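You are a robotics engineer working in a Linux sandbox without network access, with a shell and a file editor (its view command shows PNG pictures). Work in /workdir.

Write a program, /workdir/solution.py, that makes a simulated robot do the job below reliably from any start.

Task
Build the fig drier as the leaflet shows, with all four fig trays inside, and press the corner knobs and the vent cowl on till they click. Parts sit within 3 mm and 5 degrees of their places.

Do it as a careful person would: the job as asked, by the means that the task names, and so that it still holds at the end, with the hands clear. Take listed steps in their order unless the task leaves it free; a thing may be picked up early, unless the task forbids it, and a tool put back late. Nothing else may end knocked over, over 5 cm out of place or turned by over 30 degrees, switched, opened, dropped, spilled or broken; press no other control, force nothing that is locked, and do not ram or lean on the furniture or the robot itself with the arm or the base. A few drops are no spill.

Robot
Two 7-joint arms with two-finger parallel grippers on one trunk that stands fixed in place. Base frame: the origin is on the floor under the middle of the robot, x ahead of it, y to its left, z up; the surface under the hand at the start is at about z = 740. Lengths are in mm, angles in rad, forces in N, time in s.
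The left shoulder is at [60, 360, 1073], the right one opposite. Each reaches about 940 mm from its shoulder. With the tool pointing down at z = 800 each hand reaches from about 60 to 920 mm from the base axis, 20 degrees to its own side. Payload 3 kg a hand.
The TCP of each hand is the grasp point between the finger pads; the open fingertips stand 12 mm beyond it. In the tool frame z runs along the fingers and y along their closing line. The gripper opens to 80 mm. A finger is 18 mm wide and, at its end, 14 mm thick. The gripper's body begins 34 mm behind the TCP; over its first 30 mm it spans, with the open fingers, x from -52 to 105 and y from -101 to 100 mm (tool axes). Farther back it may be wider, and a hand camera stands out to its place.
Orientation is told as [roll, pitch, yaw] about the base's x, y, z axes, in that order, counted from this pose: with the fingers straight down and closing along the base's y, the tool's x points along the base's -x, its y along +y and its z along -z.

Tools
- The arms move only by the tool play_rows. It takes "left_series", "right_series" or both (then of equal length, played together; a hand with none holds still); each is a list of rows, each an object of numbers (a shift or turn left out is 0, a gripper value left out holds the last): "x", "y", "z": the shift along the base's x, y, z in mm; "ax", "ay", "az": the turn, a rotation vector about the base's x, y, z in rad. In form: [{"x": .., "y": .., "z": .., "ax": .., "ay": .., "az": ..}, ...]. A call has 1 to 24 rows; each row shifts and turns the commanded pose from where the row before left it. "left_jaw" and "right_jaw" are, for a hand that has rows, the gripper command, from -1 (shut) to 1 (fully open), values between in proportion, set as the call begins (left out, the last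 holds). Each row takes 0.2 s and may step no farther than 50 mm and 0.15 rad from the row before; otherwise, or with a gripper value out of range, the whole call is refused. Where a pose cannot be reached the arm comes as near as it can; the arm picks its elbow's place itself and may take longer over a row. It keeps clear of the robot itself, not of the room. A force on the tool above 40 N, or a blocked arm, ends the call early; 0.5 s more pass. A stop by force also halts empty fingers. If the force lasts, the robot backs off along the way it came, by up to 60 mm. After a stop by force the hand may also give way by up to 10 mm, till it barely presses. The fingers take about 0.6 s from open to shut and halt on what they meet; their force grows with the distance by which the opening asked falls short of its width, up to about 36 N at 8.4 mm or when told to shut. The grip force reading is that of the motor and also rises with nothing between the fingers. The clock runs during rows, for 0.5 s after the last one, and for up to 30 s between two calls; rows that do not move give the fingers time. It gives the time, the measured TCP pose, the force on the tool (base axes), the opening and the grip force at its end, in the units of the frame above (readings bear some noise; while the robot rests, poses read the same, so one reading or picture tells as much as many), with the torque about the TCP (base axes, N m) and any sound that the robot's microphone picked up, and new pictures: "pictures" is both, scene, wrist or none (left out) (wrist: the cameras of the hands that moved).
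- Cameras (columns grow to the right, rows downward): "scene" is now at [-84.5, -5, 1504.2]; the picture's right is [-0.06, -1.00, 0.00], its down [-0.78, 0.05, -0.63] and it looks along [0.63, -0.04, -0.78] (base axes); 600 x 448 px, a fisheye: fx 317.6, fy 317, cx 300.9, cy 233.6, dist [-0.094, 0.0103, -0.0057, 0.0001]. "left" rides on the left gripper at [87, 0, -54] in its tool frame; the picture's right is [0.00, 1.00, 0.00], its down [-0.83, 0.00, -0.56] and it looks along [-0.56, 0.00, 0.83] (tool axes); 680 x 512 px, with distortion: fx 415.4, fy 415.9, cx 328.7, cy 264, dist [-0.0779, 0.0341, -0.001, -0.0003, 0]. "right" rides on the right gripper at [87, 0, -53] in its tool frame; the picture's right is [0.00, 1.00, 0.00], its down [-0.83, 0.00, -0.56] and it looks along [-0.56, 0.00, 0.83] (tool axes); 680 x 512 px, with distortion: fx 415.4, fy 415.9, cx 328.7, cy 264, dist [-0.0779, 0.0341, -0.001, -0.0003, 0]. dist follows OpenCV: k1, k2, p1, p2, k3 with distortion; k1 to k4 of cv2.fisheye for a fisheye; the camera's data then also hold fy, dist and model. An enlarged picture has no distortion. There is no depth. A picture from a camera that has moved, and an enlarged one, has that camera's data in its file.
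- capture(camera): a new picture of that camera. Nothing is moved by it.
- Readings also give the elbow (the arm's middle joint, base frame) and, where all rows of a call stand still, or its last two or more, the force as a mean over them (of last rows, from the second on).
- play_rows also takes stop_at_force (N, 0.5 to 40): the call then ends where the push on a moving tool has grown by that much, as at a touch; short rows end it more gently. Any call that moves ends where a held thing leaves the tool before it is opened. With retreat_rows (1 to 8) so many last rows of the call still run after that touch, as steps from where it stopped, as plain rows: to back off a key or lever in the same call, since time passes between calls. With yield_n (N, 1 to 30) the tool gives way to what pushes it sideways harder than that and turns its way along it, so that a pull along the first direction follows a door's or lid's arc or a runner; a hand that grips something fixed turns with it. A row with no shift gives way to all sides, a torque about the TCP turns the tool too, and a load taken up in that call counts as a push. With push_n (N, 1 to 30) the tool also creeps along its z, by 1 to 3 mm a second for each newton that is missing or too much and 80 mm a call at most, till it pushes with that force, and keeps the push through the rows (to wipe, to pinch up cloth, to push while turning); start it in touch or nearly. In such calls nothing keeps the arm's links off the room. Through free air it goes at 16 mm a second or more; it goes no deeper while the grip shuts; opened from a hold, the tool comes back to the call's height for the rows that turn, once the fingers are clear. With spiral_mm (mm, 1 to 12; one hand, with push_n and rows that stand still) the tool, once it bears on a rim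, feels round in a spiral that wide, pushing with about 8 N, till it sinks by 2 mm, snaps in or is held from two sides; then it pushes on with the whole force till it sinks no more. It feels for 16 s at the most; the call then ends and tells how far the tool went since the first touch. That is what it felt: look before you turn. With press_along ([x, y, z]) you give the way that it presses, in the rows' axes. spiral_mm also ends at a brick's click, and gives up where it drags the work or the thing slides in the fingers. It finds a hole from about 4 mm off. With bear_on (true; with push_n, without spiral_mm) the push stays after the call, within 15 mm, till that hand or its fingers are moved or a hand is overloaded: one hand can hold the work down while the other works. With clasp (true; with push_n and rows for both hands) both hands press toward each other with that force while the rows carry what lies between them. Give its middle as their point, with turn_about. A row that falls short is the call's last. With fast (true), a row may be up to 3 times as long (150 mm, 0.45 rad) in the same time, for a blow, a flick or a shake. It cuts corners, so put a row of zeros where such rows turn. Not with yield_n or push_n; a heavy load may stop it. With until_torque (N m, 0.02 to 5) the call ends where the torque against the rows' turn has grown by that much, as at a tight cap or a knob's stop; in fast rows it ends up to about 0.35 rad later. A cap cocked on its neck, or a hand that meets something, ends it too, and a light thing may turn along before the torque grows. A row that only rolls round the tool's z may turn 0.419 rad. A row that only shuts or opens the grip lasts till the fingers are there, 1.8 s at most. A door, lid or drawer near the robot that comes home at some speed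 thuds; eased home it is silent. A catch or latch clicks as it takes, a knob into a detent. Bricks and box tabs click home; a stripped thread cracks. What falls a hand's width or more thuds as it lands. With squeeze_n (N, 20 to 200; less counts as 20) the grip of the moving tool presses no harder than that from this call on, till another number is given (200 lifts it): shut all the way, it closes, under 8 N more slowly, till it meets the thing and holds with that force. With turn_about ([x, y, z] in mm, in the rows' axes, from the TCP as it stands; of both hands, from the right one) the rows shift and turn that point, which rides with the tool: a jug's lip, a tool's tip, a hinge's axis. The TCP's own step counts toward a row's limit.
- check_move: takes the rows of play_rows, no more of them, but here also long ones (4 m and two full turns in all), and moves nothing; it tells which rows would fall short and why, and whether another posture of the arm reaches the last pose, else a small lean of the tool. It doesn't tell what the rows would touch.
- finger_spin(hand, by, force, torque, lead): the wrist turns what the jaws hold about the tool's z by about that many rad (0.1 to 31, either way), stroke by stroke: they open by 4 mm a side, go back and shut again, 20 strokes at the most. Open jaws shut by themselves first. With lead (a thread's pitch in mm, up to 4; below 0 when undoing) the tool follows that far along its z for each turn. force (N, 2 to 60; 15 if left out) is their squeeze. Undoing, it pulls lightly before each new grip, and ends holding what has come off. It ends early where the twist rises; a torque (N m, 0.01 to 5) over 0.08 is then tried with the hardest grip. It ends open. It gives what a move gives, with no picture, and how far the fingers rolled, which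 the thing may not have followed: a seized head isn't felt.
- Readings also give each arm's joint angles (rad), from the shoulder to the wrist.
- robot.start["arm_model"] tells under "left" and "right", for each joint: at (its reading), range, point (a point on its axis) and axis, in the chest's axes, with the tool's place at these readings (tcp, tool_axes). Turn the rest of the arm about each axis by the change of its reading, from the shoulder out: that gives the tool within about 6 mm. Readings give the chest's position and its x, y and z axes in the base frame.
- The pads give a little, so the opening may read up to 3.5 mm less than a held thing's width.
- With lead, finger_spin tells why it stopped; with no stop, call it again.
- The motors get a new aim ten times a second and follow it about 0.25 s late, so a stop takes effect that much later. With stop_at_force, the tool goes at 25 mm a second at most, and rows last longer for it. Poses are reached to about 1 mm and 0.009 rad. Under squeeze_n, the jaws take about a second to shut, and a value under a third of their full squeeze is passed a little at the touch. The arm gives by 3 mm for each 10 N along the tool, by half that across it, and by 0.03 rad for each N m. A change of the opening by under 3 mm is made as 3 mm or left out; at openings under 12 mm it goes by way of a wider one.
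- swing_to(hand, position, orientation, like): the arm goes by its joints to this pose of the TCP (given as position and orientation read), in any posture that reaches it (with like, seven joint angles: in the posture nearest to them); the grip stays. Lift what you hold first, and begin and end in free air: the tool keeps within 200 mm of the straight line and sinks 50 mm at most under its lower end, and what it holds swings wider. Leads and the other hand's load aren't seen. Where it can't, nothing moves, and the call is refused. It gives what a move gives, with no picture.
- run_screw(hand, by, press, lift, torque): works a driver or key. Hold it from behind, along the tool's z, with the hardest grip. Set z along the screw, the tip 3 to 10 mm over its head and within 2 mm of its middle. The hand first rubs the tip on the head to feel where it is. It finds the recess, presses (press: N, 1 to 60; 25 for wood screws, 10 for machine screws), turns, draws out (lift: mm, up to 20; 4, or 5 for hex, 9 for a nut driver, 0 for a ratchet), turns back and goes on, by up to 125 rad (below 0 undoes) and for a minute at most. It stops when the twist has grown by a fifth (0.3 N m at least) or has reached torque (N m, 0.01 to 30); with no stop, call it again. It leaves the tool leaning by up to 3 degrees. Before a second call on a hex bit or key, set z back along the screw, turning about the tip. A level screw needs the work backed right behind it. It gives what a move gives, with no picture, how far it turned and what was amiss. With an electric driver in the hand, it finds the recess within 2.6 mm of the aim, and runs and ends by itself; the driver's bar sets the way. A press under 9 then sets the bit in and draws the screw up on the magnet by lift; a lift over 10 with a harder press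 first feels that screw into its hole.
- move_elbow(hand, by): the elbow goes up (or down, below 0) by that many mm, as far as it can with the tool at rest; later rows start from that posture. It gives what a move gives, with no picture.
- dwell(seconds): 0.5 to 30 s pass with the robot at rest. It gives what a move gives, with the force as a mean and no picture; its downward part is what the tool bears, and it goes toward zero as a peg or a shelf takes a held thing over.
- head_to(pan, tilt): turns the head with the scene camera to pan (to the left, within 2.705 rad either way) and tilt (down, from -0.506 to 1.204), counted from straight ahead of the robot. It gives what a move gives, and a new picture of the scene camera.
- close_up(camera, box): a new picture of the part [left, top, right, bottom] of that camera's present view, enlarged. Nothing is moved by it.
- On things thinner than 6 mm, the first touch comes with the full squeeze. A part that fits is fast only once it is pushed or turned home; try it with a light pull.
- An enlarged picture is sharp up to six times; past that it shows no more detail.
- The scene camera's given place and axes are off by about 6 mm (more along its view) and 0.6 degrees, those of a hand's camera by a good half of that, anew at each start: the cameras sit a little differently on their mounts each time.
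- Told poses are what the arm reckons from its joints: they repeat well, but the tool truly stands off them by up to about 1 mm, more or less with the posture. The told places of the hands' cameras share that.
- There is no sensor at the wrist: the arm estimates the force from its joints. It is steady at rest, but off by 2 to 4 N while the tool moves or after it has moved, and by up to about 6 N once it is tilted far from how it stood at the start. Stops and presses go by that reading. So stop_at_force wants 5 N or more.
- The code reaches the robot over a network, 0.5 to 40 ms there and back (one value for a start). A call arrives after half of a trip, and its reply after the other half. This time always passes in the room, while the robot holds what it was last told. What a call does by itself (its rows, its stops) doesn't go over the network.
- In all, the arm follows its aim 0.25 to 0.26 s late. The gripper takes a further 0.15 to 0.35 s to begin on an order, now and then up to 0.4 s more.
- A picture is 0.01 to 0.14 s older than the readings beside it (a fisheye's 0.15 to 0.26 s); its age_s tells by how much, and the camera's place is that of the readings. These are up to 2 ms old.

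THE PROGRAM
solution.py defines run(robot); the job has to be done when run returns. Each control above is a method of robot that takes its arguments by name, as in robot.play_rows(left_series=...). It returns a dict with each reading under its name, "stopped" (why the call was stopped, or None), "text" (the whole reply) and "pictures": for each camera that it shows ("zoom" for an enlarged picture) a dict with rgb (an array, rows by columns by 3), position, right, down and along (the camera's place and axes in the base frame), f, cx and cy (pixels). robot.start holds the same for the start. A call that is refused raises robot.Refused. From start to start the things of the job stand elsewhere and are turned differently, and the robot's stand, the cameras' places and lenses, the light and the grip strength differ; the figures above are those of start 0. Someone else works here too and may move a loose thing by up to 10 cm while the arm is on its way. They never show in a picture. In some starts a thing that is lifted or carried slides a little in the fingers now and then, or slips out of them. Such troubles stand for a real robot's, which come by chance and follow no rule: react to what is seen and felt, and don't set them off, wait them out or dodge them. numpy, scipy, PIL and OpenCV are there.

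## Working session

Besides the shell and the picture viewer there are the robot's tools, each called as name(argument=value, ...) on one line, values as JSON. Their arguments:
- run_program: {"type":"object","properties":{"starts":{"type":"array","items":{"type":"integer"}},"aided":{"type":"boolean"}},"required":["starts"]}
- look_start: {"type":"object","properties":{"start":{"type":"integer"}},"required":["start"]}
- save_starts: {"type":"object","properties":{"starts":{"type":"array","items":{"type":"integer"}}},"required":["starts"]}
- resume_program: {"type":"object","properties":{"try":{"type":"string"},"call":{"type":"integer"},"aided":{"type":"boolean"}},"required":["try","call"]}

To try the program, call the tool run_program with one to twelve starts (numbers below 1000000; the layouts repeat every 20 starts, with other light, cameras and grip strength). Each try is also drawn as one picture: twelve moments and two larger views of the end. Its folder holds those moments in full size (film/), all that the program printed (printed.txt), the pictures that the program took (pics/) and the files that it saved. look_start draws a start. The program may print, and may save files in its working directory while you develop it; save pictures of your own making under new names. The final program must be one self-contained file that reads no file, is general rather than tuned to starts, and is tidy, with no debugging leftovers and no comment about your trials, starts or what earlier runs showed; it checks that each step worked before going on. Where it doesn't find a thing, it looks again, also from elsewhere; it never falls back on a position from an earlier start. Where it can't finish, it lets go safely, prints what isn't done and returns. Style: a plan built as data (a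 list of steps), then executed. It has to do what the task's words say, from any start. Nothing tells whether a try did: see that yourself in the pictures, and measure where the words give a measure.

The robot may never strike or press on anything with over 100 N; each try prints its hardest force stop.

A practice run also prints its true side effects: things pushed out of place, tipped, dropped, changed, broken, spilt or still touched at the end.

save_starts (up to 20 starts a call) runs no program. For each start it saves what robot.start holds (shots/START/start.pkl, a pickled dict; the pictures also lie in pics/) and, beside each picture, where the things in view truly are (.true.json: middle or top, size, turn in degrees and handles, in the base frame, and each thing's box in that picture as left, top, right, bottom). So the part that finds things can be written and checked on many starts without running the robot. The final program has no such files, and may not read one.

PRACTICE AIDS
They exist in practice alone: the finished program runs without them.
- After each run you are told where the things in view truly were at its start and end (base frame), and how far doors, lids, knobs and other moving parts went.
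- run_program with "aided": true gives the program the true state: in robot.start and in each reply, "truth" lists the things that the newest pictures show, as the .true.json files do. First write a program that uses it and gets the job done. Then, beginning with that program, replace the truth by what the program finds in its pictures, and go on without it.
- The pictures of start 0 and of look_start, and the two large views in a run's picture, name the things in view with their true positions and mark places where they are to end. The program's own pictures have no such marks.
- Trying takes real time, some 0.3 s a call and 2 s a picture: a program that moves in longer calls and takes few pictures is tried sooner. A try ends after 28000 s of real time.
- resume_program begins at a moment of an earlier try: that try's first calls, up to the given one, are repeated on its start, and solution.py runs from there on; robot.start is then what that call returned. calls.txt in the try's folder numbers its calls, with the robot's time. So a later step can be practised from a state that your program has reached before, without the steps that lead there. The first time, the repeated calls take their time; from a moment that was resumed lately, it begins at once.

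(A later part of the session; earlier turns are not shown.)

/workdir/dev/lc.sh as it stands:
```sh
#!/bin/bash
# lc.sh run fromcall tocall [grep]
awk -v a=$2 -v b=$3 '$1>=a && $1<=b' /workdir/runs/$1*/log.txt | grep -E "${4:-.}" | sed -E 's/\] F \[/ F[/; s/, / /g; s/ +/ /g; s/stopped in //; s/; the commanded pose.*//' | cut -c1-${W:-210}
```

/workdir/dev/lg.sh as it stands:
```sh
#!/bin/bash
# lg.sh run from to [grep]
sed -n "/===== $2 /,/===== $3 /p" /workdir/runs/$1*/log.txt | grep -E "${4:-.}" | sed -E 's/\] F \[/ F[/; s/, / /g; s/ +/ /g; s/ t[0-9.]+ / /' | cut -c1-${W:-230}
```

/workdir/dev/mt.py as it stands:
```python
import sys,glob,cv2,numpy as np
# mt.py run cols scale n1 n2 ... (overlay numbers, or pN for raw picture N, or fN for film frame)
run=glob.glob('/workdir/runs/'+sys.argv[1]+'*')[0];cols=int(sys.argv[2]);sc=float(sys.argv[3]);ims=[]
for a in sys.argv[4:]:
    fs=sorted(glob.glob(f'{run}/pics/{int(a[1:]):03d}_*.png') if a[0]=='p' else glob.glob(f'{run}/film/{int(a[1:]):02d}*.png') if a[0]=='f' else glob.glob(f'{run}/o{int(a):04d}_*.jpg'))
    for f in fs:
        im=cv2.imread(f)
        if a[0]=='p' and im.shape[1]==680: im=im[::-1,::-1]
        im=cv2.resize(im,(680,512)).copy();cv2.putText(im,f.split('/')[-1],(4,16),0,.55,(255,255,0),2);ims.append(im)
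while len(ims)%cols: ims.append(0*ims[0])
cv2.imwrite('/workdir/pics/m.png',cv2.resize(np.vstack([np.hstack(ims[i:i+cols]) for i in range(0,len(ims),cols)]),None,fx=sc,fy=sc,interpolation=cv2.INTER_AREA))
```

run_program(starts=[20,21,22,23,24,25,26,27,28,29,31,32], aided=true)

```text
start 20: the program ran to its end; ended at 796 s after 575 calls; force stops 0; side effects: none; picture: runs/036_start20/film.png
truly, at the start (base frame, mm): drier base middle [759.0, -65.0, 749.0], turned 7.0 degrees; side frame middle [835.0, -236.0, 835.0], turned 90.0 degrees; side frame middle [835.0, -384.0, 835.0], turned -90.0 degrees; fly screen middle [835.0, -280.0, 815.0], turned 0.0 degrees; fly screen middle [835.0, -330.0, 815.0], turned 0.0 degrees; fig tray middle [616.0, 154.0, 749.0], turned -85.0 degrees; fig tray middle [615.0, 377.0, 749.0], turned 173.0 degrees; fig tray middle [798.0, 152.0, 749.0], turned 106.0 degrees; fig tray middle [828.0, 343.0, 749.0], turned -160.0 degrees; drier roof middle [623.0, -284.0, 752.0], turned -89.0 degrees; corner knob middle [552.0, -106.0, 750.0], turned -34.0 degrees; corner knob middle [921.0, -467.0, 750.0], turned 43.0 degrees; corner knob middle [580.0, -500.0, 750.0], turned 2.0 degrees; corner knob middle [827.0, -459.0, 750.0], turned 3.0 degrees; vent cowl middle [624.0, -561.0, 758.0], turned 54.0 degrees
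truly, at the end (base frame, mm): drier base middle [668.0, -65.0, 749.0], turned 7.0 degrees; side frame middle [592.0, -75.0, 831.0], turned -173.0 degrees; side frame middle [745.0, -55.0, 831.0], turned 7.0 degrees; fly screen middle [676.0, -132.0, 828.0], turned 7.0 degrees; fly screen middle [660.0, 2.0, 828.0], turned 7.0 degrees; fig tray middle [670.0, -68.0, 783.0], turned 7.0 degrees; fig tray middle [669.0, -68.0, 815.0], turned -173.0 degrees; fig tray middle [669.0, -68.0, 879.0], turned 7.0 degrees; fig tray middle [669.0, -67.0, 847.0], turned -173.0 degrees; drier roof middle [669.0, -65.0, 912.0], turned 7.0 degrees; corner knob middle [743.0, 13.0, 918.0], turned -34.0 degrees; corner knob middle [594.0, -143.0, 918.0], turned 55.0 degrees; corner knob middle [577.0, -8.0, 918.0], turned 61.0 degrees; corner knob middle [759.0, -122.0, 918.0], turned 22.0 degrees; vent cowl middle [669.0, -65.0, 932.0], turned 100.0 degrees
built

start 21: the program ran to its end; ended at 744 s after 567 calls; force stops 0; side effects: none; picture: runs/036_start21/film.png
truly, at the start (base frame, mm): drier base middle [789.0, -79.0, 749.0], turned 0.0 degrees; side frame middle [835.0, -236.0, 835.0], turned 90.0 degrees; side frame middle [835.0, -384.0, 835.0], turned -90.0 degrees; fly screen middle [835.0, -280.0, 815.0], turned 0.0 degrees; fly screen middle [835.0, -330.0, 815.0], turned 0.0 degrees; fig tray middle [590.0, 69.0, 749.0], turned 94.0 degrees; fig tray middle [630.0, 380.0, 749.0], turned -122.0 degrees; fig tray middle [811.0, 141.0, 749.0], turned 10.0 degrees; fig tray middle [862.0, 328.0, 749.0], turned -92.0 degrees; drier roof middle [630.0, -297.0, 752.0], turned -94.0 degrees; corner knob middle [567.0, -616.0, 750.0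], turned 24.0 degrees; corner knob middle [564.0, -451.0, 750.0], turned 67.0 degrees; corner knob middle [747.0, -469.0, 750.0], turned 98.0 degrees; corner knob middle [698.0, -445.0, 750.0], turned 11.0 degrees; vent cowl middle [661.0, -514.0, 758.0], turned 132.0 degrees
truly, at the end (base frame, mm): drier base middle [673.0, -77.0, 749.0], turned 1.0 degrees; side frame middle [596.0, -79.0, 831.0], turned -179.0 degrees; side frame middle [750.0, -76.0, 831.0], turned 1.0 degrees; fly screen middle [674.0, -144.0, 828.0], turned 1.0 degrees; fly screen middle [672.0, -10.0, 828.0], turned 1.0 degrees; fig tray middle [673.0, -78.0, 783.0], turned 1.0 degrees; fig tray middle [674.0, -76.0, 847.0], turned -179.0 degrees; fig tray middle [673.0, -78.0, 815.0], turned 1.0 degrees; fig tray middle [673.0, -77.0, 879.0], turned -179.0 degrees; drier roof middle [673.0, -78.0, 912.0], turned 1.0 degrees; corner knob middle [591.0, -147.0, 918.0], turned 70.0 degrees; corner knob middle [758.0, -144.0, 918.0], turned 89.0 degrees; corner knob middle [588.0, -11.0, 918.0], turned 143.0 degrees; corner knob middle [756.0, -8.0, 918.0], turned 57.0 degrees; vent cowl middle [673.0, -78.0, 932.0], turned -179.0 degrees
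built

start 22: the program ran to its end; ended at 747 s after 552 calls; force stops 0; side effects: none; picture: runs/036_start22/film.png
truly, at the start (base frame, mm): drier base middle [748.0, -75.0, 749.0], turned 2.0 degrees; side frame middle [835.0, -236.0, 835.0], turned 90.0 degrees; side frame middle [835.0, -384.0, 835.0], turned -90.0 degrees; fly screen middle [835.0, -280.0, 815.0], turned 0.0 degrees; fly screen middle [835.0, -330.0, 815.0], turned 0.0 degrees; fig tray middle [606.0, 149.0, 749.0], turned 96.0 degrees; fig tray middle [649.0, 458.0, 749.0], turned 0.0 degrees; fig tray middle [834.0, 125.0, 749.0], turned -86.0 degrees; fig tray middle [824.0, 348.0, 749.0], turned 23.0 degrees; drier roof middle [641.0, -288.0, 752.0], turned -89.0 degrees; corner knob middle [564.0, -513.0, 750.0], turned -105.0 degrees; corner knob middle [523.0, -193.0, 750.0], turned -57.0 degrees; corner knob middle [799.0, -498.0, 750.0], turned 96.0 degrees; corner knob middle [556.0, -430.0, 750.0], turned 45.0 degrees; vent cowl middle [800.0, -574.0, 758.0], turned -63.0 degrees
truly, at the end (base frame, mm): drier base middle [695.0, -74.0, 749.0], turned 2.0 degrees; side frame middle [617.0, -78.0, 831.0], turned -178.0 degrees; side frame middle [772.0, -71.0, 831.0], turned 2.0 degrees; fly screen middle [697.0, -142.0, 828.0], turned 2.0 degrees; fly screen middle [692.0, -7.0, 828.0], turned 2.0 degrees; fig tray middle [695.0, -75.0, 783.0], turned -178.0 degrees; fig tray middle [695.0, -74.0, 847.0], turned 3.0 degrees; fig tray middle [696.0, -76.0, 879.0], turned -178.0 degrees; fig tray middle [696.0, -76.0, 815.0], turned 2.0 degrees; drier roof middle [695.0, -74.0, 912.0], turned 2.0 degrees; corner knob middle [613.0, -146.0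, 918.0], turned -64.0 degrees; corner knob middle [776.0, -3.0, 918.0], turned -51.0 degrees; corner knob middle [608.0, -10.0, 918.0], turned 143.0 degrees; vent cowl middle [695.0, -74.0, 932.0], turned -27.0 degrees
slide fig tray 2 in: the fig tray slipped out of the fingers
built

start 23: the program ran to its end; ended at 859 s after 590 calls; force stops 0; side effects: none; picture: runs/036_start23/film.png
truly, at the start (base frame, mm): drier base middle [716.0, -26.0, 749.0], turned 179.0 degrees; side frame middle [835.0, -186.0, 835.0], turned 90.0 degrees; side frame middle [835.0, -334.0, 835.0], turned -90.0 degrees; fly screen middle [835.0, -230.0, 815.0], turned 0.0 degrees; fly screen middle [835.0, -280.0, 815.0], turned 0.0 degrees; fig tray middle [636.0, 225.0, 749.0], turned -14.0 degrees; fig tray middle [634.0, 460.0, 749.0], turned -5.0 degrees; fig tray middle [827.0, 243.0, 749.0], turned 134.0 degrees; fig tray middle [823.0, 440.0, 749.0], turned 22.0 degrees; drier roof middle [634.0, -235.0, 752.0], turned -90.0 degrees; corner knob middle [552.0, -378.0, 750.0], turned -145.0 degrees; corner knob middle [741.0, -146.0, 750.0], turned 92.0 degrees; corner knob middle [524.0, -274.0, 750.0], turned 78.0 degrees; corner knob middle [728.0, -485.0, 750.0], turned -159.0 degrees; vent cowl middle [647.0, -441.0, 758.0], turned -91.0 degrees
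truly, at the end (base frame, mm): drier base middle [615.0, 24.0, 749.0], turned 180.0 degrees; side frame middle [538.0, 25.0, 831.0], turned 179.0 degrees; side frame middle [692.0, 24.0, 831.0], turned -1.0 degrees; fly screen middle [616.0, 91.0, 828.0], turned 0.0 degrees; fig tray middle [615.0, 22.0, 783.0], turned 0.0 degrees; fig tray middle [616.0, 21.0, 815.0], turned 0.0 degrees; fig tray middle [616.0, 22.0, 879.0], turned 0.0 degrees; fig tray middle [614.0, 21.0, 847.0], turned 0.0 degrees; drier roof middle [615.0, 25.0, 912.0], turned 0.0 degrees; corner knob middle [532.0, 93.0, 918.0], turned -103.0 degrees; corner knob middle [698.0, -44.0, 918.0], turned 148.0 degrees; corner knob middle [699.0, 92.0, 918.0], turned 103.0 degrees; corner knob middle [531.0, -43.0, 918.0], turned -114.0 degrees; vent cowl middle [615.0, 25.0, 932.0], turned -61.0 degrees
set the roof on the pegs: the right arm was stopped in row 3 (right hand): the held thing left the tool; the commanded pose is now the measured one
set the roof on the pegs: the drier roof slipped out of the fingers
built

start 24: the program ran to its end; ended at 2064 s after 967 calls; force stops 0; side effects: none; picture: runs/036_start24/film.png
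truly, at the start (base frame, mm): drier base middle [813.0, -26.0, 749.0], turned -87.0 degrees; side frame middle [835.0, -236.0, 835.0], turned 90.0 degrees; side frame middle [835.0, -384.0, 835.0], turned -90.0 degrees; fly screen middle [835.0, -280.0, 815.0], turned 0.0 degrees; fly screen middle [835.0, -330.0, 815.0], turned 0.0 degrees; fig tray middle [656.0, 210.0, 749.0], turned 3.0 degrees; fig tray middle [614.0, 392.0, 749.0], turned 163.0 degrees; fig tray middle [836.0, 195.0, 749.0], turned 25.0 degrees; fig tray middle [829.0, 401.0, 749.0], turned 58.0 degrees; drier roof middle [616.0, -285.0, 752.0], turned -89.0 degrees; corner knob middle [887.0, -523.0, 750.0], turned -66.0 degrees; corner knob middle [673.0, -149.0, 750.0], turned 38.0 degrees; corner knob middle [746.0, -478.0, 750.0], turned -140.0 degrees; corner knob middle [731.0, -583.0, 750.0], turned 13.0 degrees; vent cowl middle [601.0, -443.0, 758.0], turned 9.0 degrees
truly, at the end (base frame, mm): drier base middle [698.0, -55.0, 749.0], turned -88.0 degrees; side frame middle [695.0, 22.0, 831.0], turned 92.0 degrees; side frame middle [700.0, -133.0, 831.0], turned -89.0 degrees; fly screen middle [765.0, -54.0, 828.0], turned 92.0 degrees; fly screen middle [631.0, -57.0, 828.0], turned 92.0 degrees; fig tray middle [698.0, -55.0, 783.0], turned -88.0 degrees; fig tray middle [698.0, -55.0, 815.0], turned 92.0 degrees; fig tray middle [698.0, -55.0, 847.0], turned 92.0 degrees; fig tray middle [698.0, -55.0, 879.0], turned 92.0 degrees; drier roof middle [697.0, -55.0, 912.0], turned -89.0 degrees; corner knob middle [627.0, 26.0, 918.0], turned 6.0 degrees; corner knob middle [632.0, -141.0, 918.0], turned 48.0 degrees; vent cowl middle [601.0, -443.0, 758.0], turned 9.0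 degrees
peg the nearer side frame into the base: the side frame slipped out of the fingers
press the vent cowl on till it clicks: a vent cowl is nowhere to be seen
press the vent cowl on till it clicks: a vent cowl is nowhere to be seen
press the vent cowl on till it clicks: the vent cowl is not where it was
press the vent cowl on till it clicks: no vent cowl can be reached
press the vent cowl on till it clicks: no vent cowl can be reached
press the vent cowl on till it clicks: no vent cowl can be reached
press the vent cowl on till it clicks: no vent cowl can be reached
press the vent cowl on till it clicks: no vent cowl can be reached
press the vent cowl on till it clicks: no vent cowl can be reached
press the vent cowl on till it clicks: no vent cowl can be reached
FAILED at 20 press the vent cowl on till it clicks

start 25: the program ran to its end; ended at 911 s after 607 calls; force stops 0; side effects: none; picture: runs/036_start25/film.png
truly, at the start (base frame, mm): drier base middle [709.0, 5.0, 749.0], turned -95.0 degrees; side frame middle [835.0, -186.0, 835.0], turned 90.0 degrees; side frame middle [835.0, -334.0, 835.0], turned -90.0 degrees; fly screen middle [835.0, -230.0, 815.0], turned 0.0 degrees; fly screen middle [835.0, -280.0, 815.0], turned 0.0 degrees; fig tray middle [643.0, 236.0, 749.0], turned -83.0 degrees; fig tray middle [632.0, 434.0, 749.0], turned 146.0 degrees; fig tray middle [818.0, 231.0, 749.0], turned -103.0 degrees; fig tray middle [834.0, 445.0, 749.0], turned 106.0 degrees; drier roof middle [618.0, -231.0, 752.0], turned -91.0 degrees; corner knob middle [567.0, 34.0, 750.0], turned 42.0 degrees; corner knob middle [605.0, -439.0, 750.0], turned -177.0 degrees; corner knob middle [747.0, -421.0, 750.0],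 turned 39.0 degrees; corner knob middle [804.0, -476.0, 750.0], turned 35.0 degrees; vent cowl middle [659.0, -384.0, 758.0], turned 81.0 degrees
truly, at the end (base frame, mm): drier base middle [641.0, 5.0, 749.0], turned -96.0 degrees; side frame middle [649.0, 83.0, 831.0], turned 84.0 degrees; side frame middle [633.0, -72.0, 831.0], turned -96.0 degrees; fly screen middle [575.0, 12.0, 828.0], turned 84.0 degrees; fly screen middle [708.0, -1.0, 828.0], turned 84.0 degrees; fig tray middle [644.0, 6.0, 783.0], turned -96.0 degrees; fig tray middle [644.0, 6.0, 815.0], turned 84.0 degrees; fig tray middle [643.0, 4.0, 847.0], turned -96.0 degrees; fig tray middle [643.0, 5.0, 879.0], turned 84.0 degrees; drier roof middle [640.0, 6.0, 912.0], turned -96.0 degrees; corner knob middle [582.0, 96.0, 918.0], turned 49.0 degrees; corner knob middle [717.0, 82.0, 918.0], turned -129.0 degrees; corner knob middle [565.0, -71.0, 918.0], turned 78.0 degrees; vent cowl middle [640.0, 6.0, 932.0], turned 118.0 degrees
peg the nearer side frame into the base: the side frame is not where it was
peg the nearer side frame into the base: the side frame is not where it was
peg the other side frame into the base: the side frame is not where it was
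peg the other side frame into the base: the side frame is not where it was
built

start 26: the program ran to its end; ended at 877 s after 604 calls; force stops 0; side effects: none; picture: runs/036_start26/film.png
truly, at the start (base frame, mm): drier base middle [651.0, 92.0, 749.0], turned -89.0 degrees; side frame middle [835.0, -86.0, 835.0], turned 90.0 degrees; side frame middle [835.0, -234.0, 835.0], turned -90.0 degrees; fly screen middle [835.0, -130.0, 815.0], turned 0.0 degrees; fly screen middle [835.0, -180.0, 815.0], turned 0.0 degrees; fig tray middle [649.0, 317.0, 749.0], turned 6.0 degrees; fig tray middle [609.0, 487.0, 749.0], turned 23.0 degrees; fig tray middle [842.0, 302.0, 749.0], turned -176.0 degrees; fig tray middle [835.0, 526.0, 749.0], turned 67.0 degrees; drier roof middle [634.0, -135.0, 752.0], turned -90.0 degrees; corner knob middle [698.0, -496.0, 750.0], turned 59.0 degrees; corner knob middle [614.0, -334.0, 750.0], turned 144.0 degrees; corner knob middle [540.0, -302.0, 750.0], turned 66.0 degrees; corner knob middle [619.0, -287.0, 750.0], turned 139.0 degrees; vent cowl middle [859.0, -329.0, 758.0], turned 156.0 degrees
truly, at the end (base frame, mm): drier base middle [615.0, 92.0, 749.0], turned -90.0 degrees; side frame middle [616.0, 169.0, 831.0], turned 90.0 degrees; side frame middle [615.0, 14.0, 831.0], turned -90.0 degrees; fly screen middle [548.0, 92.0, 828.0], turned 90.0 degrees; fig tray middle [616.0, 91.0, 815.0], turned 89.0 degrees; fig tray middle [615.0, 92.0, 783.0], turned -91.0 degrees; fig tray middle [616.0, 93.0, 879.0], turned -90.0 degrees; fig tray middle [616.0, 91.0, 847.0], turned 89.0 degrees; drier roof middle [616.0, 92.0, 912.0], turned -90.0 degrees; corner knob middle [683.0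, 8.0, 918.0], turned 107.0 degrees; corner knob middle [547.0, 8.0, 918.0], turned -162.0 degrees; corner knob middle [548.0, 176.0, 918.0], turned 106.0 degrees; corner knob middle [684.0, 176.0, 918.0], turned 146.0 degrees; vent cowl middle [616.0, 92.0, 932.0], turned -147.0 degrees
slide fig tray 1 in: the fig tray slipped out of the fingers
slide fig tray 4 in: the fig tray slipped out of the fingers
press corner knob 3 on till it clicks: the corner knob is not where it was
built

start 27: the program ran to its end; ended at 713 s after 519 calls; force stops 0; side effects: none; picture: runs/036_start27/film.png
truly, at the start (base frame, mm): drier base middle [786.0, 49.0, 749.0], turned 172.0 degrees; side frame middle [835.0, -136.0, 835.0], turned 90.0 degrees; side frame middle [835.0, -284.0, 835.0], turned -90.0 degrees; fly screen middle [835.0, -180.0, 815.0], turned 0.0 degrees; fly screen middle [835.0, -230.0, 815.0], turned 0.0 degrees; fig tray middle [615.0, 251.0, 749.0], turned -99.0 degrees; fig tray middle [638.0, 439.0, 749.0], turned -3.0 degrees; fig tray middle [814.0, 263.0, 749.0], turned -118.0 degrees; fig tray middle [810.0, 507.0, 749.0], turned -88.0 degrees; drier roof middle [632.0, -196.0, 752.0], turned -82.0 degrees; corner knob middle [723.0, -344.0, 750.0], turned 140.0 degrees; corner knob middle [581.0, -344.0, 750.0], turned 85.0 degrees; corner knob middle [827.0, -350.0, 750.0], turned 79.0 degrees; corner knob middle [628.0, -368.0, 750.0], turned -177.0 degrees; vent cowl middle [674.0, -454.0, 758.0], turned 56.0 degrees
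truly, at the end (base frame, mm): drier base middle [667.0, 38.0, 749.0], turned 173.0 degrees; side frame middle [590.0, 47.0, 831.0], turned 173.0 degrees; side frame middle [744.0, 29.0, 831.0], turned -7.0 degrees; fly screen middle [675.0, 105.0, 828.0], turned -7.0 degrees; fly screen middle [659.0, -29.0, 828.0], turned -7.0 degrees; fig tray middle [666.0, 38.0, 847.0], turned -7.0 degrees; fig tray middle [666.0, 40.0, 783.0], turned -7.0 degrees; fig tray middle [667.0, 38.0, 815.0], turned 173.0 degrees; fig tray middle [667.0, 38.0, 879.0], turned 173.0 degrees; drier roof middle [667.0, 39.0, 912.0], turned -7.0 degrees; corner knob middle [741.0, -39.0, 918.0], turned 155.0 degrees; corner knob middle [758.0, 96.0, 918.0], turned 120.0 degrees; corner knob middle [576.0, -19.0, 918.0], turned -176.0 degrees; corner knob middle [592.0, 116.0, 918.0], turned -141.0 degrees; vent cowl middle [667.0, 39.0, 932.0], turned 111.0 degrees
built

start 28: the program ran to its end; ended at 721 s after 521 calls; force stops 0; side effects: none; picture: runs/036_start28/film.png
truly, at the start (base frame, mm): drier base middle [802.0, -10.0, 749.0], turned -91.0 degrees; side frame middle [835.0, -186.0, 835.0], turned 90.0 degrees; side frame middle [835.0, -334.0, 835.0], turned -90.0 degrees; fly screen middle [835.0, -230.0, 815.0], turned 0.0 degrees; fly screen middle [835.0, -280.0, 815.0], turned 0.0 degrees; fig tray middle [660.0, 209.0, 749.0], turned 170.0 degrees; fig tray middle [614.0, 375.0, 749.0], turned -177.0 degrees; fig tray middle [877.0, 202.0, 749.0], turned 91.0 degrees; fig tray middle [808.0, 387.0, 749.0], turned -99.0 degrees; drier roof middle [649.0, -253.0, 752.0], turned -88.0 degrees; corner knob middle [715.0, -576.0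, 750.0], turned -77.0 degrees; corner knob middle [524.0, -379.0, 750.0], turned -53.0 degrees; corner knob middle [564.0, -429.0, 750.0], turned 75.0 degrees; corner knob middle [831.0, -438.0, 750.0], turned 118.0 degrees; vent cowl middle [669.0, -413.0, 758.0], turned 162.0 degrees
truly, at the end (base frame, mm): drier base middle [664.0, -19.0, 749.0], turned -94.0 degrees; side frame middle [668.0, 58.0, 831.0], turned 87.0 degrees; side frame middle [659.0, -97.0, 831.0], turned -94.0 degrees; fly screen middle [597.0, -15.0, 828.0], turned 86.0 degrees; fly screen middle [730.0, -23.0, 828.0], turned 86.0 degrees; fig tray middle [664.0, -20.0, 879.0], turned -94.0 degrees; fig tray middle [666.0, -20.0, 783.0], turned 86.0 degrees; fig tray middle [665.0, -20.0, 815.0], turned 86.0 degrees; fig tray middle [664.0, -19.0, 847.0], turned -94.0 degrees; drier roof middle [664.0, -19.0, 912.0], turned -94.0 degrees; corner knob middle [601.0, 69.0, 918.0], turned -10.0 degrees; corner knob middle [737.0, 61.0, 918.0], turned 103.0 degrees; corner knob middle [590.0, -99.0, 918.0], turned 155.0 degrees; vent cowl middle [664.0, -19.0, 932.0], turned -173.0 degrees
built

start 29: the program ran to its end; ended at 823 s after 577 calls; force stops 0; side effects: none; picture: runs/036_start29/film.png
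truly, at the start (base frame, mm): drier base middle [865.0, -41.0, 749.0], turned -1.0 degrees; side frame middle [835.0, -186.0, 835.0], turned 90.0 degrees; side frame middle [835.0, -334.0, 835.0], turned -90.0 degrees; fly screen middle [835.0, -230.0, 815.0], turned 0.0 degrees; fly screen middle [835.0, -280.0, 815.0], turned 0.0 degrees; fig tray middle [586.0, 148.0, 749.0], turned 83.0 degrees; fig tray middle [623.0, 350.0, 749.0], turned -122.0 degrees; fig tray middle [827.0, 189.0, 749.0], turned -112.0 degrees; fig tray middle [836.0, 372.0, 749.0], turned -83.0 degrees; drier roof middle [648.0, -199.0, 752.0], turned -91.0 degrees; corner knob middle [708.0, -422.0, 750.0], turned 74.0 degrees; corner knob middle [629.0, -331.0, 750.0], turned -73.0 degrees; corner knob middle [688.0, -534.0, 750.0], turned -91.0 degrees; corner knob middle [667.0, -376.0, 750.0], turned -45.0 degrees; vent cowl middle [891.0, -473.0, 758.0], turned 64.0 degrees
truly, at the end (base frame, mm): drier base middle [624.0, 15.0, 749.0], turned -1.0 degrees; side frame middle [547.0, 17.0, 831.0], turned 179.0 degrees; side frame middle [701.0, 14.0, 831.0], turned -2.0 degrees; fly screen middle [625.0, 83.0, 828.0], turned -1.0 degrees; fly screen middle [622.0, -52.0, 828.0], turned -1.0 degrees; fig tray middle [625.0, 15.0, 847.0], turned 179.0 degrees; fig tray middle [625.0, 15.0, 815.0], turned 179.0 degrees; fig tray middle [623.0, 15.0, 783.0], turned 178.0 degrees; fig tray middle [625.0, 14.0, 879.0], turned 179.0 degrees; drier roof middle [624.0, 16.0, 912.0], turned -1.0 degrees; corner knob middle [542.0, 85.0, 918.0], turned 116.0 degrees; corner knob middle [710.0, 81.0, 918.0], turned -50.0 degrees; corner knob middle [539.0, -51.0, 918.0], turned -42.0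 degrees; corner knob middle [706.0, -55.0, 918.0], turned -20.0 degrees; vent cowl middle [624.0, 16.0, 932.0], turned 104.0 degrees
built

start 31: the program ran to its end; ended at 1151 s after 1042 calls; force stops 0; side effects: drier knob is still touched; picture: runs/036_start31/film.png
truly, at the start (base frame, mm): drier base middle [779.0, 99.0, 749.0], turned -87.0 degrees; side frame middle [835.0, -86.0, 835.0], turned 90.0 degrees; side frame middle [835.0, -234.0, 835.0], turned -90.0 degrees; fly screen middle [835.0, -130.0, 815.0], turned 0.0 degrees; fly screen middle [835.0, -180.0, 815.0], turned 0.0 degrees; fig tray middle [625.0, 357.0, 749.0], turned -124.0 degrees; fig tray middle [626.0, 550.0, 749.0], turned -26.0 degrees; fig tray middle [853.0, 328.0, 749.0], turned 137.0 degrees; fig tray middle [854.0, 595.0, 749.0], turned 119.0 degrees; drier roof middle [650.0, -148.0, 752.0], turned -88.0 degrees; corner knob middle [762.0, -334.0, 750.0], turned -147.0 degrees; corner knob middle [626.0, -442.0, 750.0], turned -136.0 degrees; corner knob middle [625.0, -369.0, 750.0], turned -58.0 degrees; vent cowl middle [564.0, -327.0, 758.0], turned -55.0 degrees
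truly, at the end (base frame, mm): drier base middle [618.0, 78.0, 749.0], turned -87.0 degrees; side frame middle [615.0, 155.0, 831.0], turned 92.0 degrees; side frame middle [621.0, 1.0, 831.0], turned -87.0 degrees; fly screen middle [551.0, 75.0, 828.0], turned 92.0 degrees; fly screen middle [686.0, 81.0, 828.0], turned 92.0 degrees; fig tray middle [619.0, 79.0, 783.0], turned 92.0 degrees; fig tray middle [620.0, 78.0, 847.0], turned -88.0 degrees; fig tray middle [620.0, 79.0, 815.0], turned 92.0 degrees; fig tray middle [619.0, 78.0, 879.0], turned 92.0 degrees; drier roof middle [618.0, 78.0, 912.0], turned -88.0 degrees; corner knob middle [547.0, 159.0, 918.0], turned -108.0 degrees; corner knob middle [679.0, 167.0, 943.0], turned -102.0 degrees; vent cowl middle [564.0, -327.0, 758.0], turned -55.0 degrees
clear a place to build at: the corner knob is not where it was
press corner knob 2 on till it clicks: the corner knob does not sit in its place
press corner knob 2 on till it clicks: the corner knob does not go in
press corner knob 2 on till it clicks: the corner knob does not go in
press corner knob 2 on till it clicks: the corner knob does not go in
press corner knob 2 on till it clicks: the corner knob does not go in
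press corner knob 2 on till it clicks: the corner knob does not go in
press corner knob 2 on till it clicks: the corner knob does not go in
press corner knob 2 on till it clicks: the corner knob does not go in
press corner knob 2 on till it clicks: the corner knob does not go in
press corner knob 2 on till it clicks: the corner knob does not go in
FAILED at 17 press corner knob 2 on till it clicks

start 32: the program ran to its end; ended at 958 s after 615 calls; force stops 0; side effects: none; picture: runs/036_start32/film.png
truly, at the start (base frame, mm): drier base middle [792.0, -1.0, 749.0], turned -91.0 degrees; side frame middle [835.0, -186.0, 835.0], turned 90.0 degrees; side frame middle [835.0, -334.0, 835.0], turned -90.0 degrees; fly screen middle [835.0, -230.0, 815.0], turned 0.0 degrees; fly screen middle [835.0, -280.0, 815.0], turned 0.0 degrees; fig tray middle [671.0, 240.0, 749.0], turned -93.0 degrees; fig tray middle [646.0, 429.0, 749.0], turned 153.0 degrees; fig tray middle [594.0, -31.0, 749.0], turned -84.0 degrees; fig tray middle [825.0, 415.0, 749.0], turned 99.0 degrees; drier roof middle [625.0, -243.0, 752.0], turned -94.0 degrees; corner knob middle [855.0, -142.0, 750.0], turned -80.0 degrees; corner knob middle [601.0, -389.0, 750.0], turned 172.0 degrees; corner knob middle [764.0, -563.0, 750.0], turned 121.0 degrees; corner knob middle [742.0, -394.0, 750.0], turned 171.0 degrees; vent cowl middle [772.0, -484.0, 758.0], turned 130.0 degrees
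truly, at the end (base frame, mm): drier base middle [654.0, -8.0, 749.0], turned -92.0 degrees; side frame middle [657.0, 70.0, 831.0], turned 88.0 degrees; side frame middle [652.0, -85.0, 831.0], turned -92.0 degrees; fly screen middle [587.0, -5.0, 828.0], turned 88.0 degrees; fly screen middle [722.0, -10.0, 828.0], turned 88.0 degrees; fig tray middle [656.0, -7.0, 783.0], turned -92.0 degrees; fig tray middle [657.0, -7.0, 815.0], turned 88.0 degrees; fig tray middle [656.0, -8.0, 879.0], turned -92.0 degrees; fig tray middle [657.0, -9.0, 847.0], turned 88.0 degrees; drier roof middle [655.0, -8.0, 912.0], turned -92.0 degrees; corner knob middle [855.0, -142.0, 750.0], turned -80.0 degrees; corner knob middle [589.0, 78.0, 918.0], turned -147.0 degrees; corner knob middle [584.0, -89.0, 918.0], turned 168.0 degrees; vent cowl middle [772.0, -484.0, 758.0], turned 130.0 degrees
press corner knob 4 on till it clicks: the fingers met something beside the corner knob
press corner knob 4 on till it clicks: the fingers met something beside the corner knob
press corner knob 4 on till it clicks: the fingers met something beside the corner knob
press corner knob 4 on till it clicks: no corner knob can be reached
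press corner knob 4 on till it clicks: no corner knob can be reached
press corner knob 4 on till it clicks: no corner knob can be reached
press corner knob 4 on till it clicks: no corner knob can be reached
press corner knob 4 on till it clicks: no corner knob can be reached
press corner knob 4 on till it clicks: no corner knob can be reached
press corner knob 4 on till it clicks: no corner knob can be reached
FAILED at 19 press corner knob 4 on till it clicks
```

```bash
cd /workdir; grep -E "part (vent|corner)" runs/036_start24/log.txt | cut -c1-150; W=190 dev/lg.sh 036_start24 3 4 "fit|!!!" | tail -22;  W=170 dev/lg.sh 036_start24 20 21 "!!!|fit " | head -12
```

```text
51    part corner knob [ 731.85 -583.78  740.06  144.53] true [731.0, -583.0] z740.0 yaw13.0 tilt0
51    part corner knob [ 745.88 -479.29  740.04  150.21] true [746.0, -478.0] z740.0 yaw-140.0 tilt0
51    part corner knob [ 887.02 -523.28  740.08  151.78] true [887.0, -523.0] z740.0 yaw-66.0 tilt0
51    part corner knob [ 671.62 -149.29  740.12  169.21] true [673.0, -149.0] z740.0 yaw38.0 tilt0
51    part vent cowl [ 600.52 -443.75  740.23  147.46] true [601.0, -443.0] z740.0 yaw9.0 tilt0
41 fit candidates<calibrate_head ROOF q=0.78 [624.7 -277.7 741.3 -0.2 0.1 91.7] d [0.2 0.7 1.0 -0.0 0.2 -1.0] true [616.0 -285.0] z740.0 yaw-89.0 tilt0
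41 fit candidates<calibrate_head TRAY q=0.80 [618.9 398.9 739.0 0.1 0.4 163.5] d [-3.5 -2.5 -1.3 0.3 -0.0 -0.3] true [614.0 392.0] z740.0 yaw163.0 tilt0
43 fit candidates<visit KNOB q=0.54 [731.8 -583.8 740.1 0.0 -0.0 -178.9] d [1.6 -0.0 -0.2 0.0 0.0 0.0] true [731.0 -583.0] z740.0 yaw13.0 tilt0
43 fit candidates<visit KNOB q=0.52 [746.5 -478.5 740.0 0.0 -0.0 -146.0] d [0.8 -0.0 -0.2 0.0 0.0 0.0] true [746.0 -478.0] z740.0 yaw-140.0 tilt0
43 fit candidates<visit KNOB q=0.35 [853.0 -703.6 740.3 0.0 -0.0 155.9] d [0.6 -2.4 -0.0 -0.0 -0.0 0.0] true [731.0 -583.0] z740.0 yaw13.0 tilt0
45 fit candidates<visit KNOB q=0.48 [745.9 -479.3 740.0 0.0 0.0 -178.7] d [0.3 0.4 -0.2 -0.0 0.0 0.0] true [746.0 -478.0] z740.0 yaw-140.0 tilt0
45 fit candidates<visit KNOB q=0.37 [871.6 -522.0 740.3 -0.0 0.0 171.0] d [-0.8 -2.9 0.0 0.0 0.0 -0.0] true [887.0 -523.0] z740.0 yaw-66.0 tilt0
47 fit candidates<visit KNOB q=0.50 [887.0 -523.3 740.1 0.0 0.0 -178.8] d [0.5 0.9 -0.2 -0.0 0.0 0.0] true [887.0 -523.0] z740.0 yaw-66.0 tilt0
49 fit candidates<visit KNOB q=0.55 [671.6 -149.3 740.1 0.0 -0.0 -179.5] d [0.4 0.6 -0.2 0.0 0.0 0.0] true [673.0 -149.0] z740.0 yaw38.0 tilt0
51 fit candidates<visit COWL q=0.73 [600.5 -443.8 740.2 -0.0 0.0 178.5] d [-2.1 1.4 -0.1 0.0 0.0 0.0] true [601.0 -443.0] z740.0 yaw9.0 tilt0
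51 fit candidates<visit COWL q=0.16 [510.5 -492.4 740.3 -0.0 0.0 136.6] d [-1.4 -3.4 0.0 0.0 0.0 -0.0] true [601.0 -443.0] z740.0 yaw9.0 tilt0
51 fit candidates<visit COWL q=0.21 [697.1 -398.2 740.3 0.0 0.0 -169.8] d [-2.4 4.3 0.1 -0.0 0.0 -0.0] true [601.0 -443.0] z740.0 yaw9.0 tilt0
51 fit free_area<take_stock TABLE q=0.75 [508.2 -50.1 741.3 -0.2 0.1 -0.2] d [-1.8 -50.1 1.0 -0.2 0.1 -0.2] 
535 fit candidates<visit COWL q=0.22 [612.3 -412.1 740.3 0.0 0.0 -171.1] d [-2.3 -0.1 0.0 -0.0 0.0 0.0] true [601.0 -443.0] z740.0 yaw9.0 tilt0
535 fit candidates<visit COWL q=0.27 [597.0 -450.9 740.4 0.0 0.0 173.5] d [0.6 -1.9 0.1 0.0 -0.0 -0.0] true [601.0 -443.0] z740.0 yaw9.0 tilt0
535 fit candidates<visit COWL q=0.19 [506.1 -491.9 740.3 -0.0 0.0 131.6] d [1.7 -1.4 -0.0 0.0 0.0 -0.0] true [601.0 -443.0] z740.0 yaw9.0 tilt0
555 !!! inspect vent cowl False q [17.2 16.8 16.6 14.5] mid [584.6 -494.4 1045.0] tilt 78 true [601.0 -443.0] z740.0 yaw9.0 tilt0 34s
567 !!! inspect vent cowl False q [16.5 16.2 16.1 16.0] mid [452.7 -709.7 810.4] tilt 55 true [601.0 -443.0] z740.0 yaw9.0 tilt0 50s
579 !!! inspect vent cowl False q [18.4 17.7 17.3 16.1] mid [539.3 -395.3 1004.7] tilt 62 true [601.0 -443.0] z740.0 yaw9.0 tilt0 55s
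593 !!! inspect vent cowl False q [29.9 22.7 21.3 20.4] mid [845.5 -613.5 998.4] tilt 59 true [601.0 -443.0] z740.0 yaw9.0 tilt0 20s
599 !!! inspect vent cowl False q [19.9 19.8 19.7 19.6] mid [653.7 -555.4 1057.3] tilt 57 true [601.0 -443.0] z740.0 yaw9.0 tilt0 28s
608 !!! inspect vent cowl False q [29.0 23.4 21.8 19.9] mid [675.2 -758.4 795.7] tilt 60 true [601.0 -443.0] z740.0 yaw9.0 tilt0 41s
623 !!! inspect vent cowl False q [35.8 35.0 34.3 33.8] mid [973.8 27.0 771.6] tilt 79 true [601.0 -443.0] z740.0 yaw9.0 tilt0 16s
632 !!! inspect vent cowl False q [22.9 22.8 22.7 22.4] mid [668.5 -218.2 1035.2] tilt 10 true [601.0 -443.0] z740.0 yaw9.0 tilt0 37s
640 !!! inspect vent cowl False q [30.2 19.3 19.0 19.0] mid [770.6 54.1 978.5] tilt 69 true [601.0 -443.0] z740.0 yaw9.0 tilt0 36s
```

```bash
cd /workdir && grep -E "part (vent|corner)" runs/036_start31/log.txt | cut -c1-150; W=200 dev/lg.sh 036_start31 16 18 "!!!|adj|grip|press|HEARD|STOP|=====" | head -40
```

```text
52    part corner knob [ 624.69 -443.98  739.51  147.35] true [626.0, -442.0] z740.0 yaw-136.0 tilt0
52    part corner knob [ 624.5  -370.55  739.55  151.79] true [625.0, -369.0] z740.0 yaw-58.0 tilt0
52    part corner knob [ 926.19 -350.04  739.5   160.57] true [762.0, -334.0] z740.0 yaw-147.0 tilt0
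52    part corner knob [ 761.12 -335.31  739.44  157.93] true [762.0, -334.0] z740.0 yaw-147.0 tilt0
52    part vent cowl [ 561.65 -328.38  739.6   152.47] true [564.0, -327.0] z740.0 yaw-55.0 tilt0
425 ===== 16 press corner knob 1 on till it clicks 696s
431 grip right corner knob 20 tilt 0.00
441 adj line_up KNOB n1 q 0.67 0.58 0.85 0.00 [-1.2 -1.1 -0.5 -0.1 -0.1 -0.2] [-0.6 0.2 -1.1 0.0 -0.0 -0.0] at [545.3 157.6 939.7 0.6 -0.0 47.7] rel [85.1 69.3 199.5 0.4 -0.4 -44.6] true [545.0 158.0]
446 adj engage KNOB n1 q 0.78 0.58 0.85 0.00 [0.6 0.3 0.5 -0.1 -0.1 0.1] [-0.2 0.1 0.5 -0.0 1.1 0.0] at [546.3 157.2 914.1 -0.5 1.2 47.2] rel [84.5 67.5 173.4 0.5 1.5 -45.2] true [547.0 158.0] z914.0 
450 travel<press_on r 1 [-1.4 -0.5 4.5] -> [545.8 156.5 957.8] [0.0 0.004 0.824 F[1.3 2.2 -0.2] w 41.7 
451 set_jaws<press_on r 2 [0. 0. 0.] -> [545.9 156.3 958.4] [0.0 0.002 0.824 F[1.1 1.4 -0.5] w 0.0 
452 settle<press_on r 1 [-0.1 0.3 -6. ] -> [545.8 156.6 952.7] [0.0 0.002 0.824 F[0.1 -0.9 -0.2] w 0.0 
453 feel<press_on r 13 [ 0. 0. -25.] -> [546.0 157.0 942.0] [0.0 -0.002 0.824 F[1.0 0.3 3.4] w 0.0 STOP touch row 9 
454 press<press_on r 3 [ 0. 0. -3.] -> [546.3 157.6 941.8] [0.0 -0.004 0.824 F[-0.1 0.8 7.2] w 0.0 
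455 press<press_on r 3 [ 0. 0. -3.] -> [546.5 157.7 941.7] [0.0 -0.007 0.824 F[-1.1 0.9 11.8] w 0.0 
456 press<press_on r 3 [ 0. 0. -3.] -> [546.5 158.0 941.6] [0.0 -0.01 0.824 F[-0.2 0.1 16.0] w 0.0 
457 press<press_on r 3 [ 0. 0. -3.] -> [546.1 158.5 940.7] [0.0 -0.01 0.824 F[-3.6 0.4 18.7] w 0.0 [('HEARD' 'snap')]
458 press_on<build_in r 4 [ 0. 0. 37.] -> [546.1 156.9 966.5] [0.0 -0.002 0.824 F[-0.2 1.4 -2.0] w 0.0 
458 ===== 17 press corner knob 2 on till it clicks 743s
464 grip right corner knob 19 tilt 0.15
473 adj line_up KNOB n3 q 0.75 0.42 0.70 0.00 [0.7 1.6 -0.2 -0.1 -0.0 0.1] [-1.4 0.6 -4.0 0.0 0.4 -0.0] at [681.8 162.4 936.8 0.2 -0.1 47.2] rel [83.4 -70.2 195.9 0.2 0.2 -45.3] true [679.0 161.0] z93
477 adj engage KNOB n3 q 0.96 0.42 0.72 0.00 [-0.1 -1.3 -0.2 0.1 0.0 -0.0] [-0.3 -0.6 0.4 -0.0 0.1 0.0] at [679.8 162.2 915.5 -0.0 0.0 47.3] rel [83.2 -66.5 175.0 0.1 0.3 -45.2] true [677.0 161.0] z91
478 feel<set_on r 5 [ 0. 0. -6.3] -> [680.3 162.4 935.1] [0.0 -0.162 0.826 F[1.4 1.5 2.0] w 20.6 STOP touch row 5 
481 travel<press_on r 1 [ 7.9 8.1 -5.8] -> [684.7 166.2 958.9] [0.001 -0.143 0.826 F[2.7 2.2 -0.6] w 41.5 
482 set_jaws<press_on r 2 [0. 0. 0.] -> [684.5 166.2 958.4] [0.0 -0.143 0.826 F[2.1 2.3 -1.8] w 0.0 
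483 settle<press_on r 1 [-0.2 0.1 -5.3] -> [684.4 166.4 953.8] [0.0 -0.157 0.825 F[4.6 -0.5 -1.4] w 0.0 
484 settle<press_on r 1 [ 0. 0. -1.] -> [684.2 166.4 952.2] [0.0 -0.155 0.825 F[4.2 -0.9 -2.4] w 0.0 
485 settle<press_on r 1 [0. 0. 1.] -> [684.4 166.2 953.5] [0.0 -0.155 0.825 F[3.5 1.0 -0.5] w 0.0 
486 feel<press_on r 13 [ 0. 0. -25.] -> [684.2 166.6 931.5] [0.0 -0.157 0.825 F[2.0 -0.4 4.2] w 0.0 
487 press<press_on r 3 [ 0. 0. -3.] -> [684.3 166.8 931.5] [0.0 -0.157 0.825 F[1.0 -0.9 7.0] w 0.0 
488 press<press_on r 3 [ 0. 0. -3.] -> [684.1 167.3 931.3] [0.0 -0.16 0.825 F[-1.6 -0.5 12.4] w 0.0 
489 press<press_on r 3 [ 0. 0. -3.] -> [684.2 167.1 931.3] [0.0 -0.162 0.825 F[-1.5 -0.5 14.8] w 0.0 
490 press<press_on r 3 [ 0. 0. -3.] -> [684.3 167.4 931.2] [-0.002 -0.164 0.825 F[-3.2 -1.3 20.1] w 0.0 
491 press<press_on r 3 [ 0. 0. -3.] -> [684.3 168.1 931.2] [-0.002 -0.166 0.826 F[-3.4 -1.5 23.6] w 0.0 
492 press<press_on r 3 [ 0. 0. -3.] -> [684.6 168.1 931.2] [-0.002 -0.168 0.826 F[-4.2 -0.8 26.9] w 0.0 
493 press<press_on r 3 [ 0. 0. -3.] -> [684.9 168.9 931.4] [-0.002 -0.173 0.826 F[-3.5 -1.7 32.6] w 0.0 
494 press_on<build_in r 5 [ 0. 0. 46.] -> [683.9 166.5 954.1] [0.0 -0.155 0.825 F[2.0 1.8 -2.0] w 0.0 
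495 set_jaws<press_on r 2 [0. 0. 0.] -> [683.8 166.4 954.1] [0.0 -0.155 0.825 F[2.8 1.6 -0.5] w 80.0 
497 adj press_on KNOB n3 q 1.00 0.44 0.72 0.00 [0.2 0.2 0.1 -0.0 0.1 -0.1] [-15.6 -0.1 -0.4 -0.3 -0.2 -0.0] at [670.8 151.5 909.8 -0.0 -0.5 47.5] rel [72.5 -57.1 169.4 -0.3 -0.2 -44.9] true [669.0 151
497 !!! press corner knob 2 on till it clicks: the corner knob does not sit in its place
501 grip left corner knob 20 tilt 0.01
510 adj line_up KNOB n3 q 0.64 0.40 0.78 0.38 [-0.3 0.2 0.6 -0.0 0.2 0.0] [1.3 -0.1 1.2 -0.0 -0.5 -0.0] at [682.6 162.7 933.7 -0.2 -0.9 -13.0] rel [83.0 -69.8 192.8 -0.8 -0.4 -105.4] true [683.0 163.0
513 engage<set_on l 6 [ 0. -0. -8.] -> [679.0 164.0 935.4] [0.005 0.009 -0.218 F[-0.1 -1.1 3.2] w 20.6 STOP touch row 5 
515 adj engage KNOB n3 q 0.75 0.34 0.79 0.00 [1.1 -0.2 0.1 0.0 0.1 0.0] [0.0 0.1 0.2 0.0 -0.5 0.0] at [680.4 163.7 921.8 0.2 -0.6 -12.5] rel [82.7 -67.4 180.9 -0.1 -0.6 -104.9] true [681.0 164.0] z913
520 adj line_up KNOB n3 q 0.65 0.36 0.79 0.33 [-0.2 -0.2 0.6 0.0 0.2 0.1] [-0.0 0.3 -0.3 0.0 -0.1 0.0] at [681.3 165.0 933.0 -0.3 -0.2 -12.6] rel [83.7 -68.2 192.1 -0.0 0.1 -105.1] true [682.0 165.0] 
```

```bash
cd /workdir && W=260 dev/lc.sh 036_start31 459 520 "adj|fit|grip" | cut -c1-260; python3 dev/mt.py 036_start31 4 0.6 465 473 477 497 502 510 515
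```

```text
461 fit candidates<visit KNOB q=0.60 [624.3 -371.1 739.5 -0.0 -0.0 -177.4] d [-0.7 0.0 -0.2 0.0 -0.0 0.0] true [625.0 -369.0] z740.0 yaw-58.0 tilt0
464 grip right corner knob 19 tilt 0.15
465 fit sight<close_on KNOB q=0.77 [624.2 -369.8 740.4 -0.0 -0.0 1.8] d [-0.1 1.3 0.8 -0.0 -0.0 -0.0] true [625.0 -369.0] z740.0 yaw-58.0 tilt0
473 adj line_up KNOB n3 q 0.75 0.42 0.70 0.00 [0.7 1.6 -0.2 -0.1 -0.0 0.1] [-1.4 0.6 -4.0 0.0 0.4 -0.0] at [681.8 162.4 936.8 0.2 -0.1 47.2] rel [83.4 -70.2 195.9 0.2 0.2 -45.3] true [679.0 161.0] z936.0 yaw-13.0 tilt9
477 adj engage KNOB n3 q 0.96 0.42 0.72 0.00 [-0.1 -1.3 -0.2 0.1 0.0 -0.0] [-0.3 -0.6 0.4 -0.0 0.1 0.0] at [679.8 162.2 915.5 -0.0 0.0 47.3] rel [83.2 -66.5 175.0 0.1 0.3 -45.2] true [677.0 161.0] z915.0 yaw-13.0 tilt9
497 adj press_on KNOB n3 q 1.00 0.44 0.72 0.00 [0.2 0.2 0.1 -0.0 0.1 -0.1] [-15.6 -0.1 -0.4 -0.3 -0.2 -0.0] at [670.8 151.5 909.8 -0.0 -0.5 47.5] rel [72.5 -57.1 169.4 -0.3 -0.2 -44.9] true [669.0 151.0] z904.0 yaw-54.0 tilt86
501 grip left corner knob 20 tilt 0.01
502 fit sight<close_on KNOB q=0.40 [670.3 151.6 911.2 -0.1 -0.2 17.5] d [-0.4 0.2 1.4 -0.2 0.4 -0.0] true [669.0 151.0] z904.0 yaw-54.0 tilt86
510 adj line_up KNOB n3 q 0.64 0.40 0.78 0.38 [-0.3 0.2 0.6 -0.0 0.2 0.0] [1.3 -0.1 1.2 -0.0 -0.5 -0.0] at [682.6 162.7 933.7 -0.2 -0.9 -13.0] rel [83.0 -69.8 192.8 -0.8 -0.4 -105.4] true [683.0 163.0] z926.0 yaw-101.0 tilt87
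515 adj engage KNOB n3 q 0.75 0.34 0.79 0.00 [1.1 -0.2 0.1 0.0 0.1 0.0] [0.0 0.1 0.2 0.0 -0.5 0.0] at [680.4 163.7 921.8 0.2 -0.6 -12.5] rel [82.7 -67.4 180.9 -0.1 -0.6 -104.9] true [681.0 164.0] z913.0 yaw-100.0 tilt86
520 adj line_up KNOB n3 q 0.65 0.36 0.79 0.33 [-0.2 -0.2 0.6 0.0 0.2 0.1] [-0.0 0.3 -0.3 0.0 -0.1 0.0] at [681.3 165.0 933.0 -0.3 -0.2 -12.6] rel [83.7 -68.2 192.1 -0.0 0.1 -105.1] true [682.0 165.0] z924.0 yaw-100.0 tilt85
```

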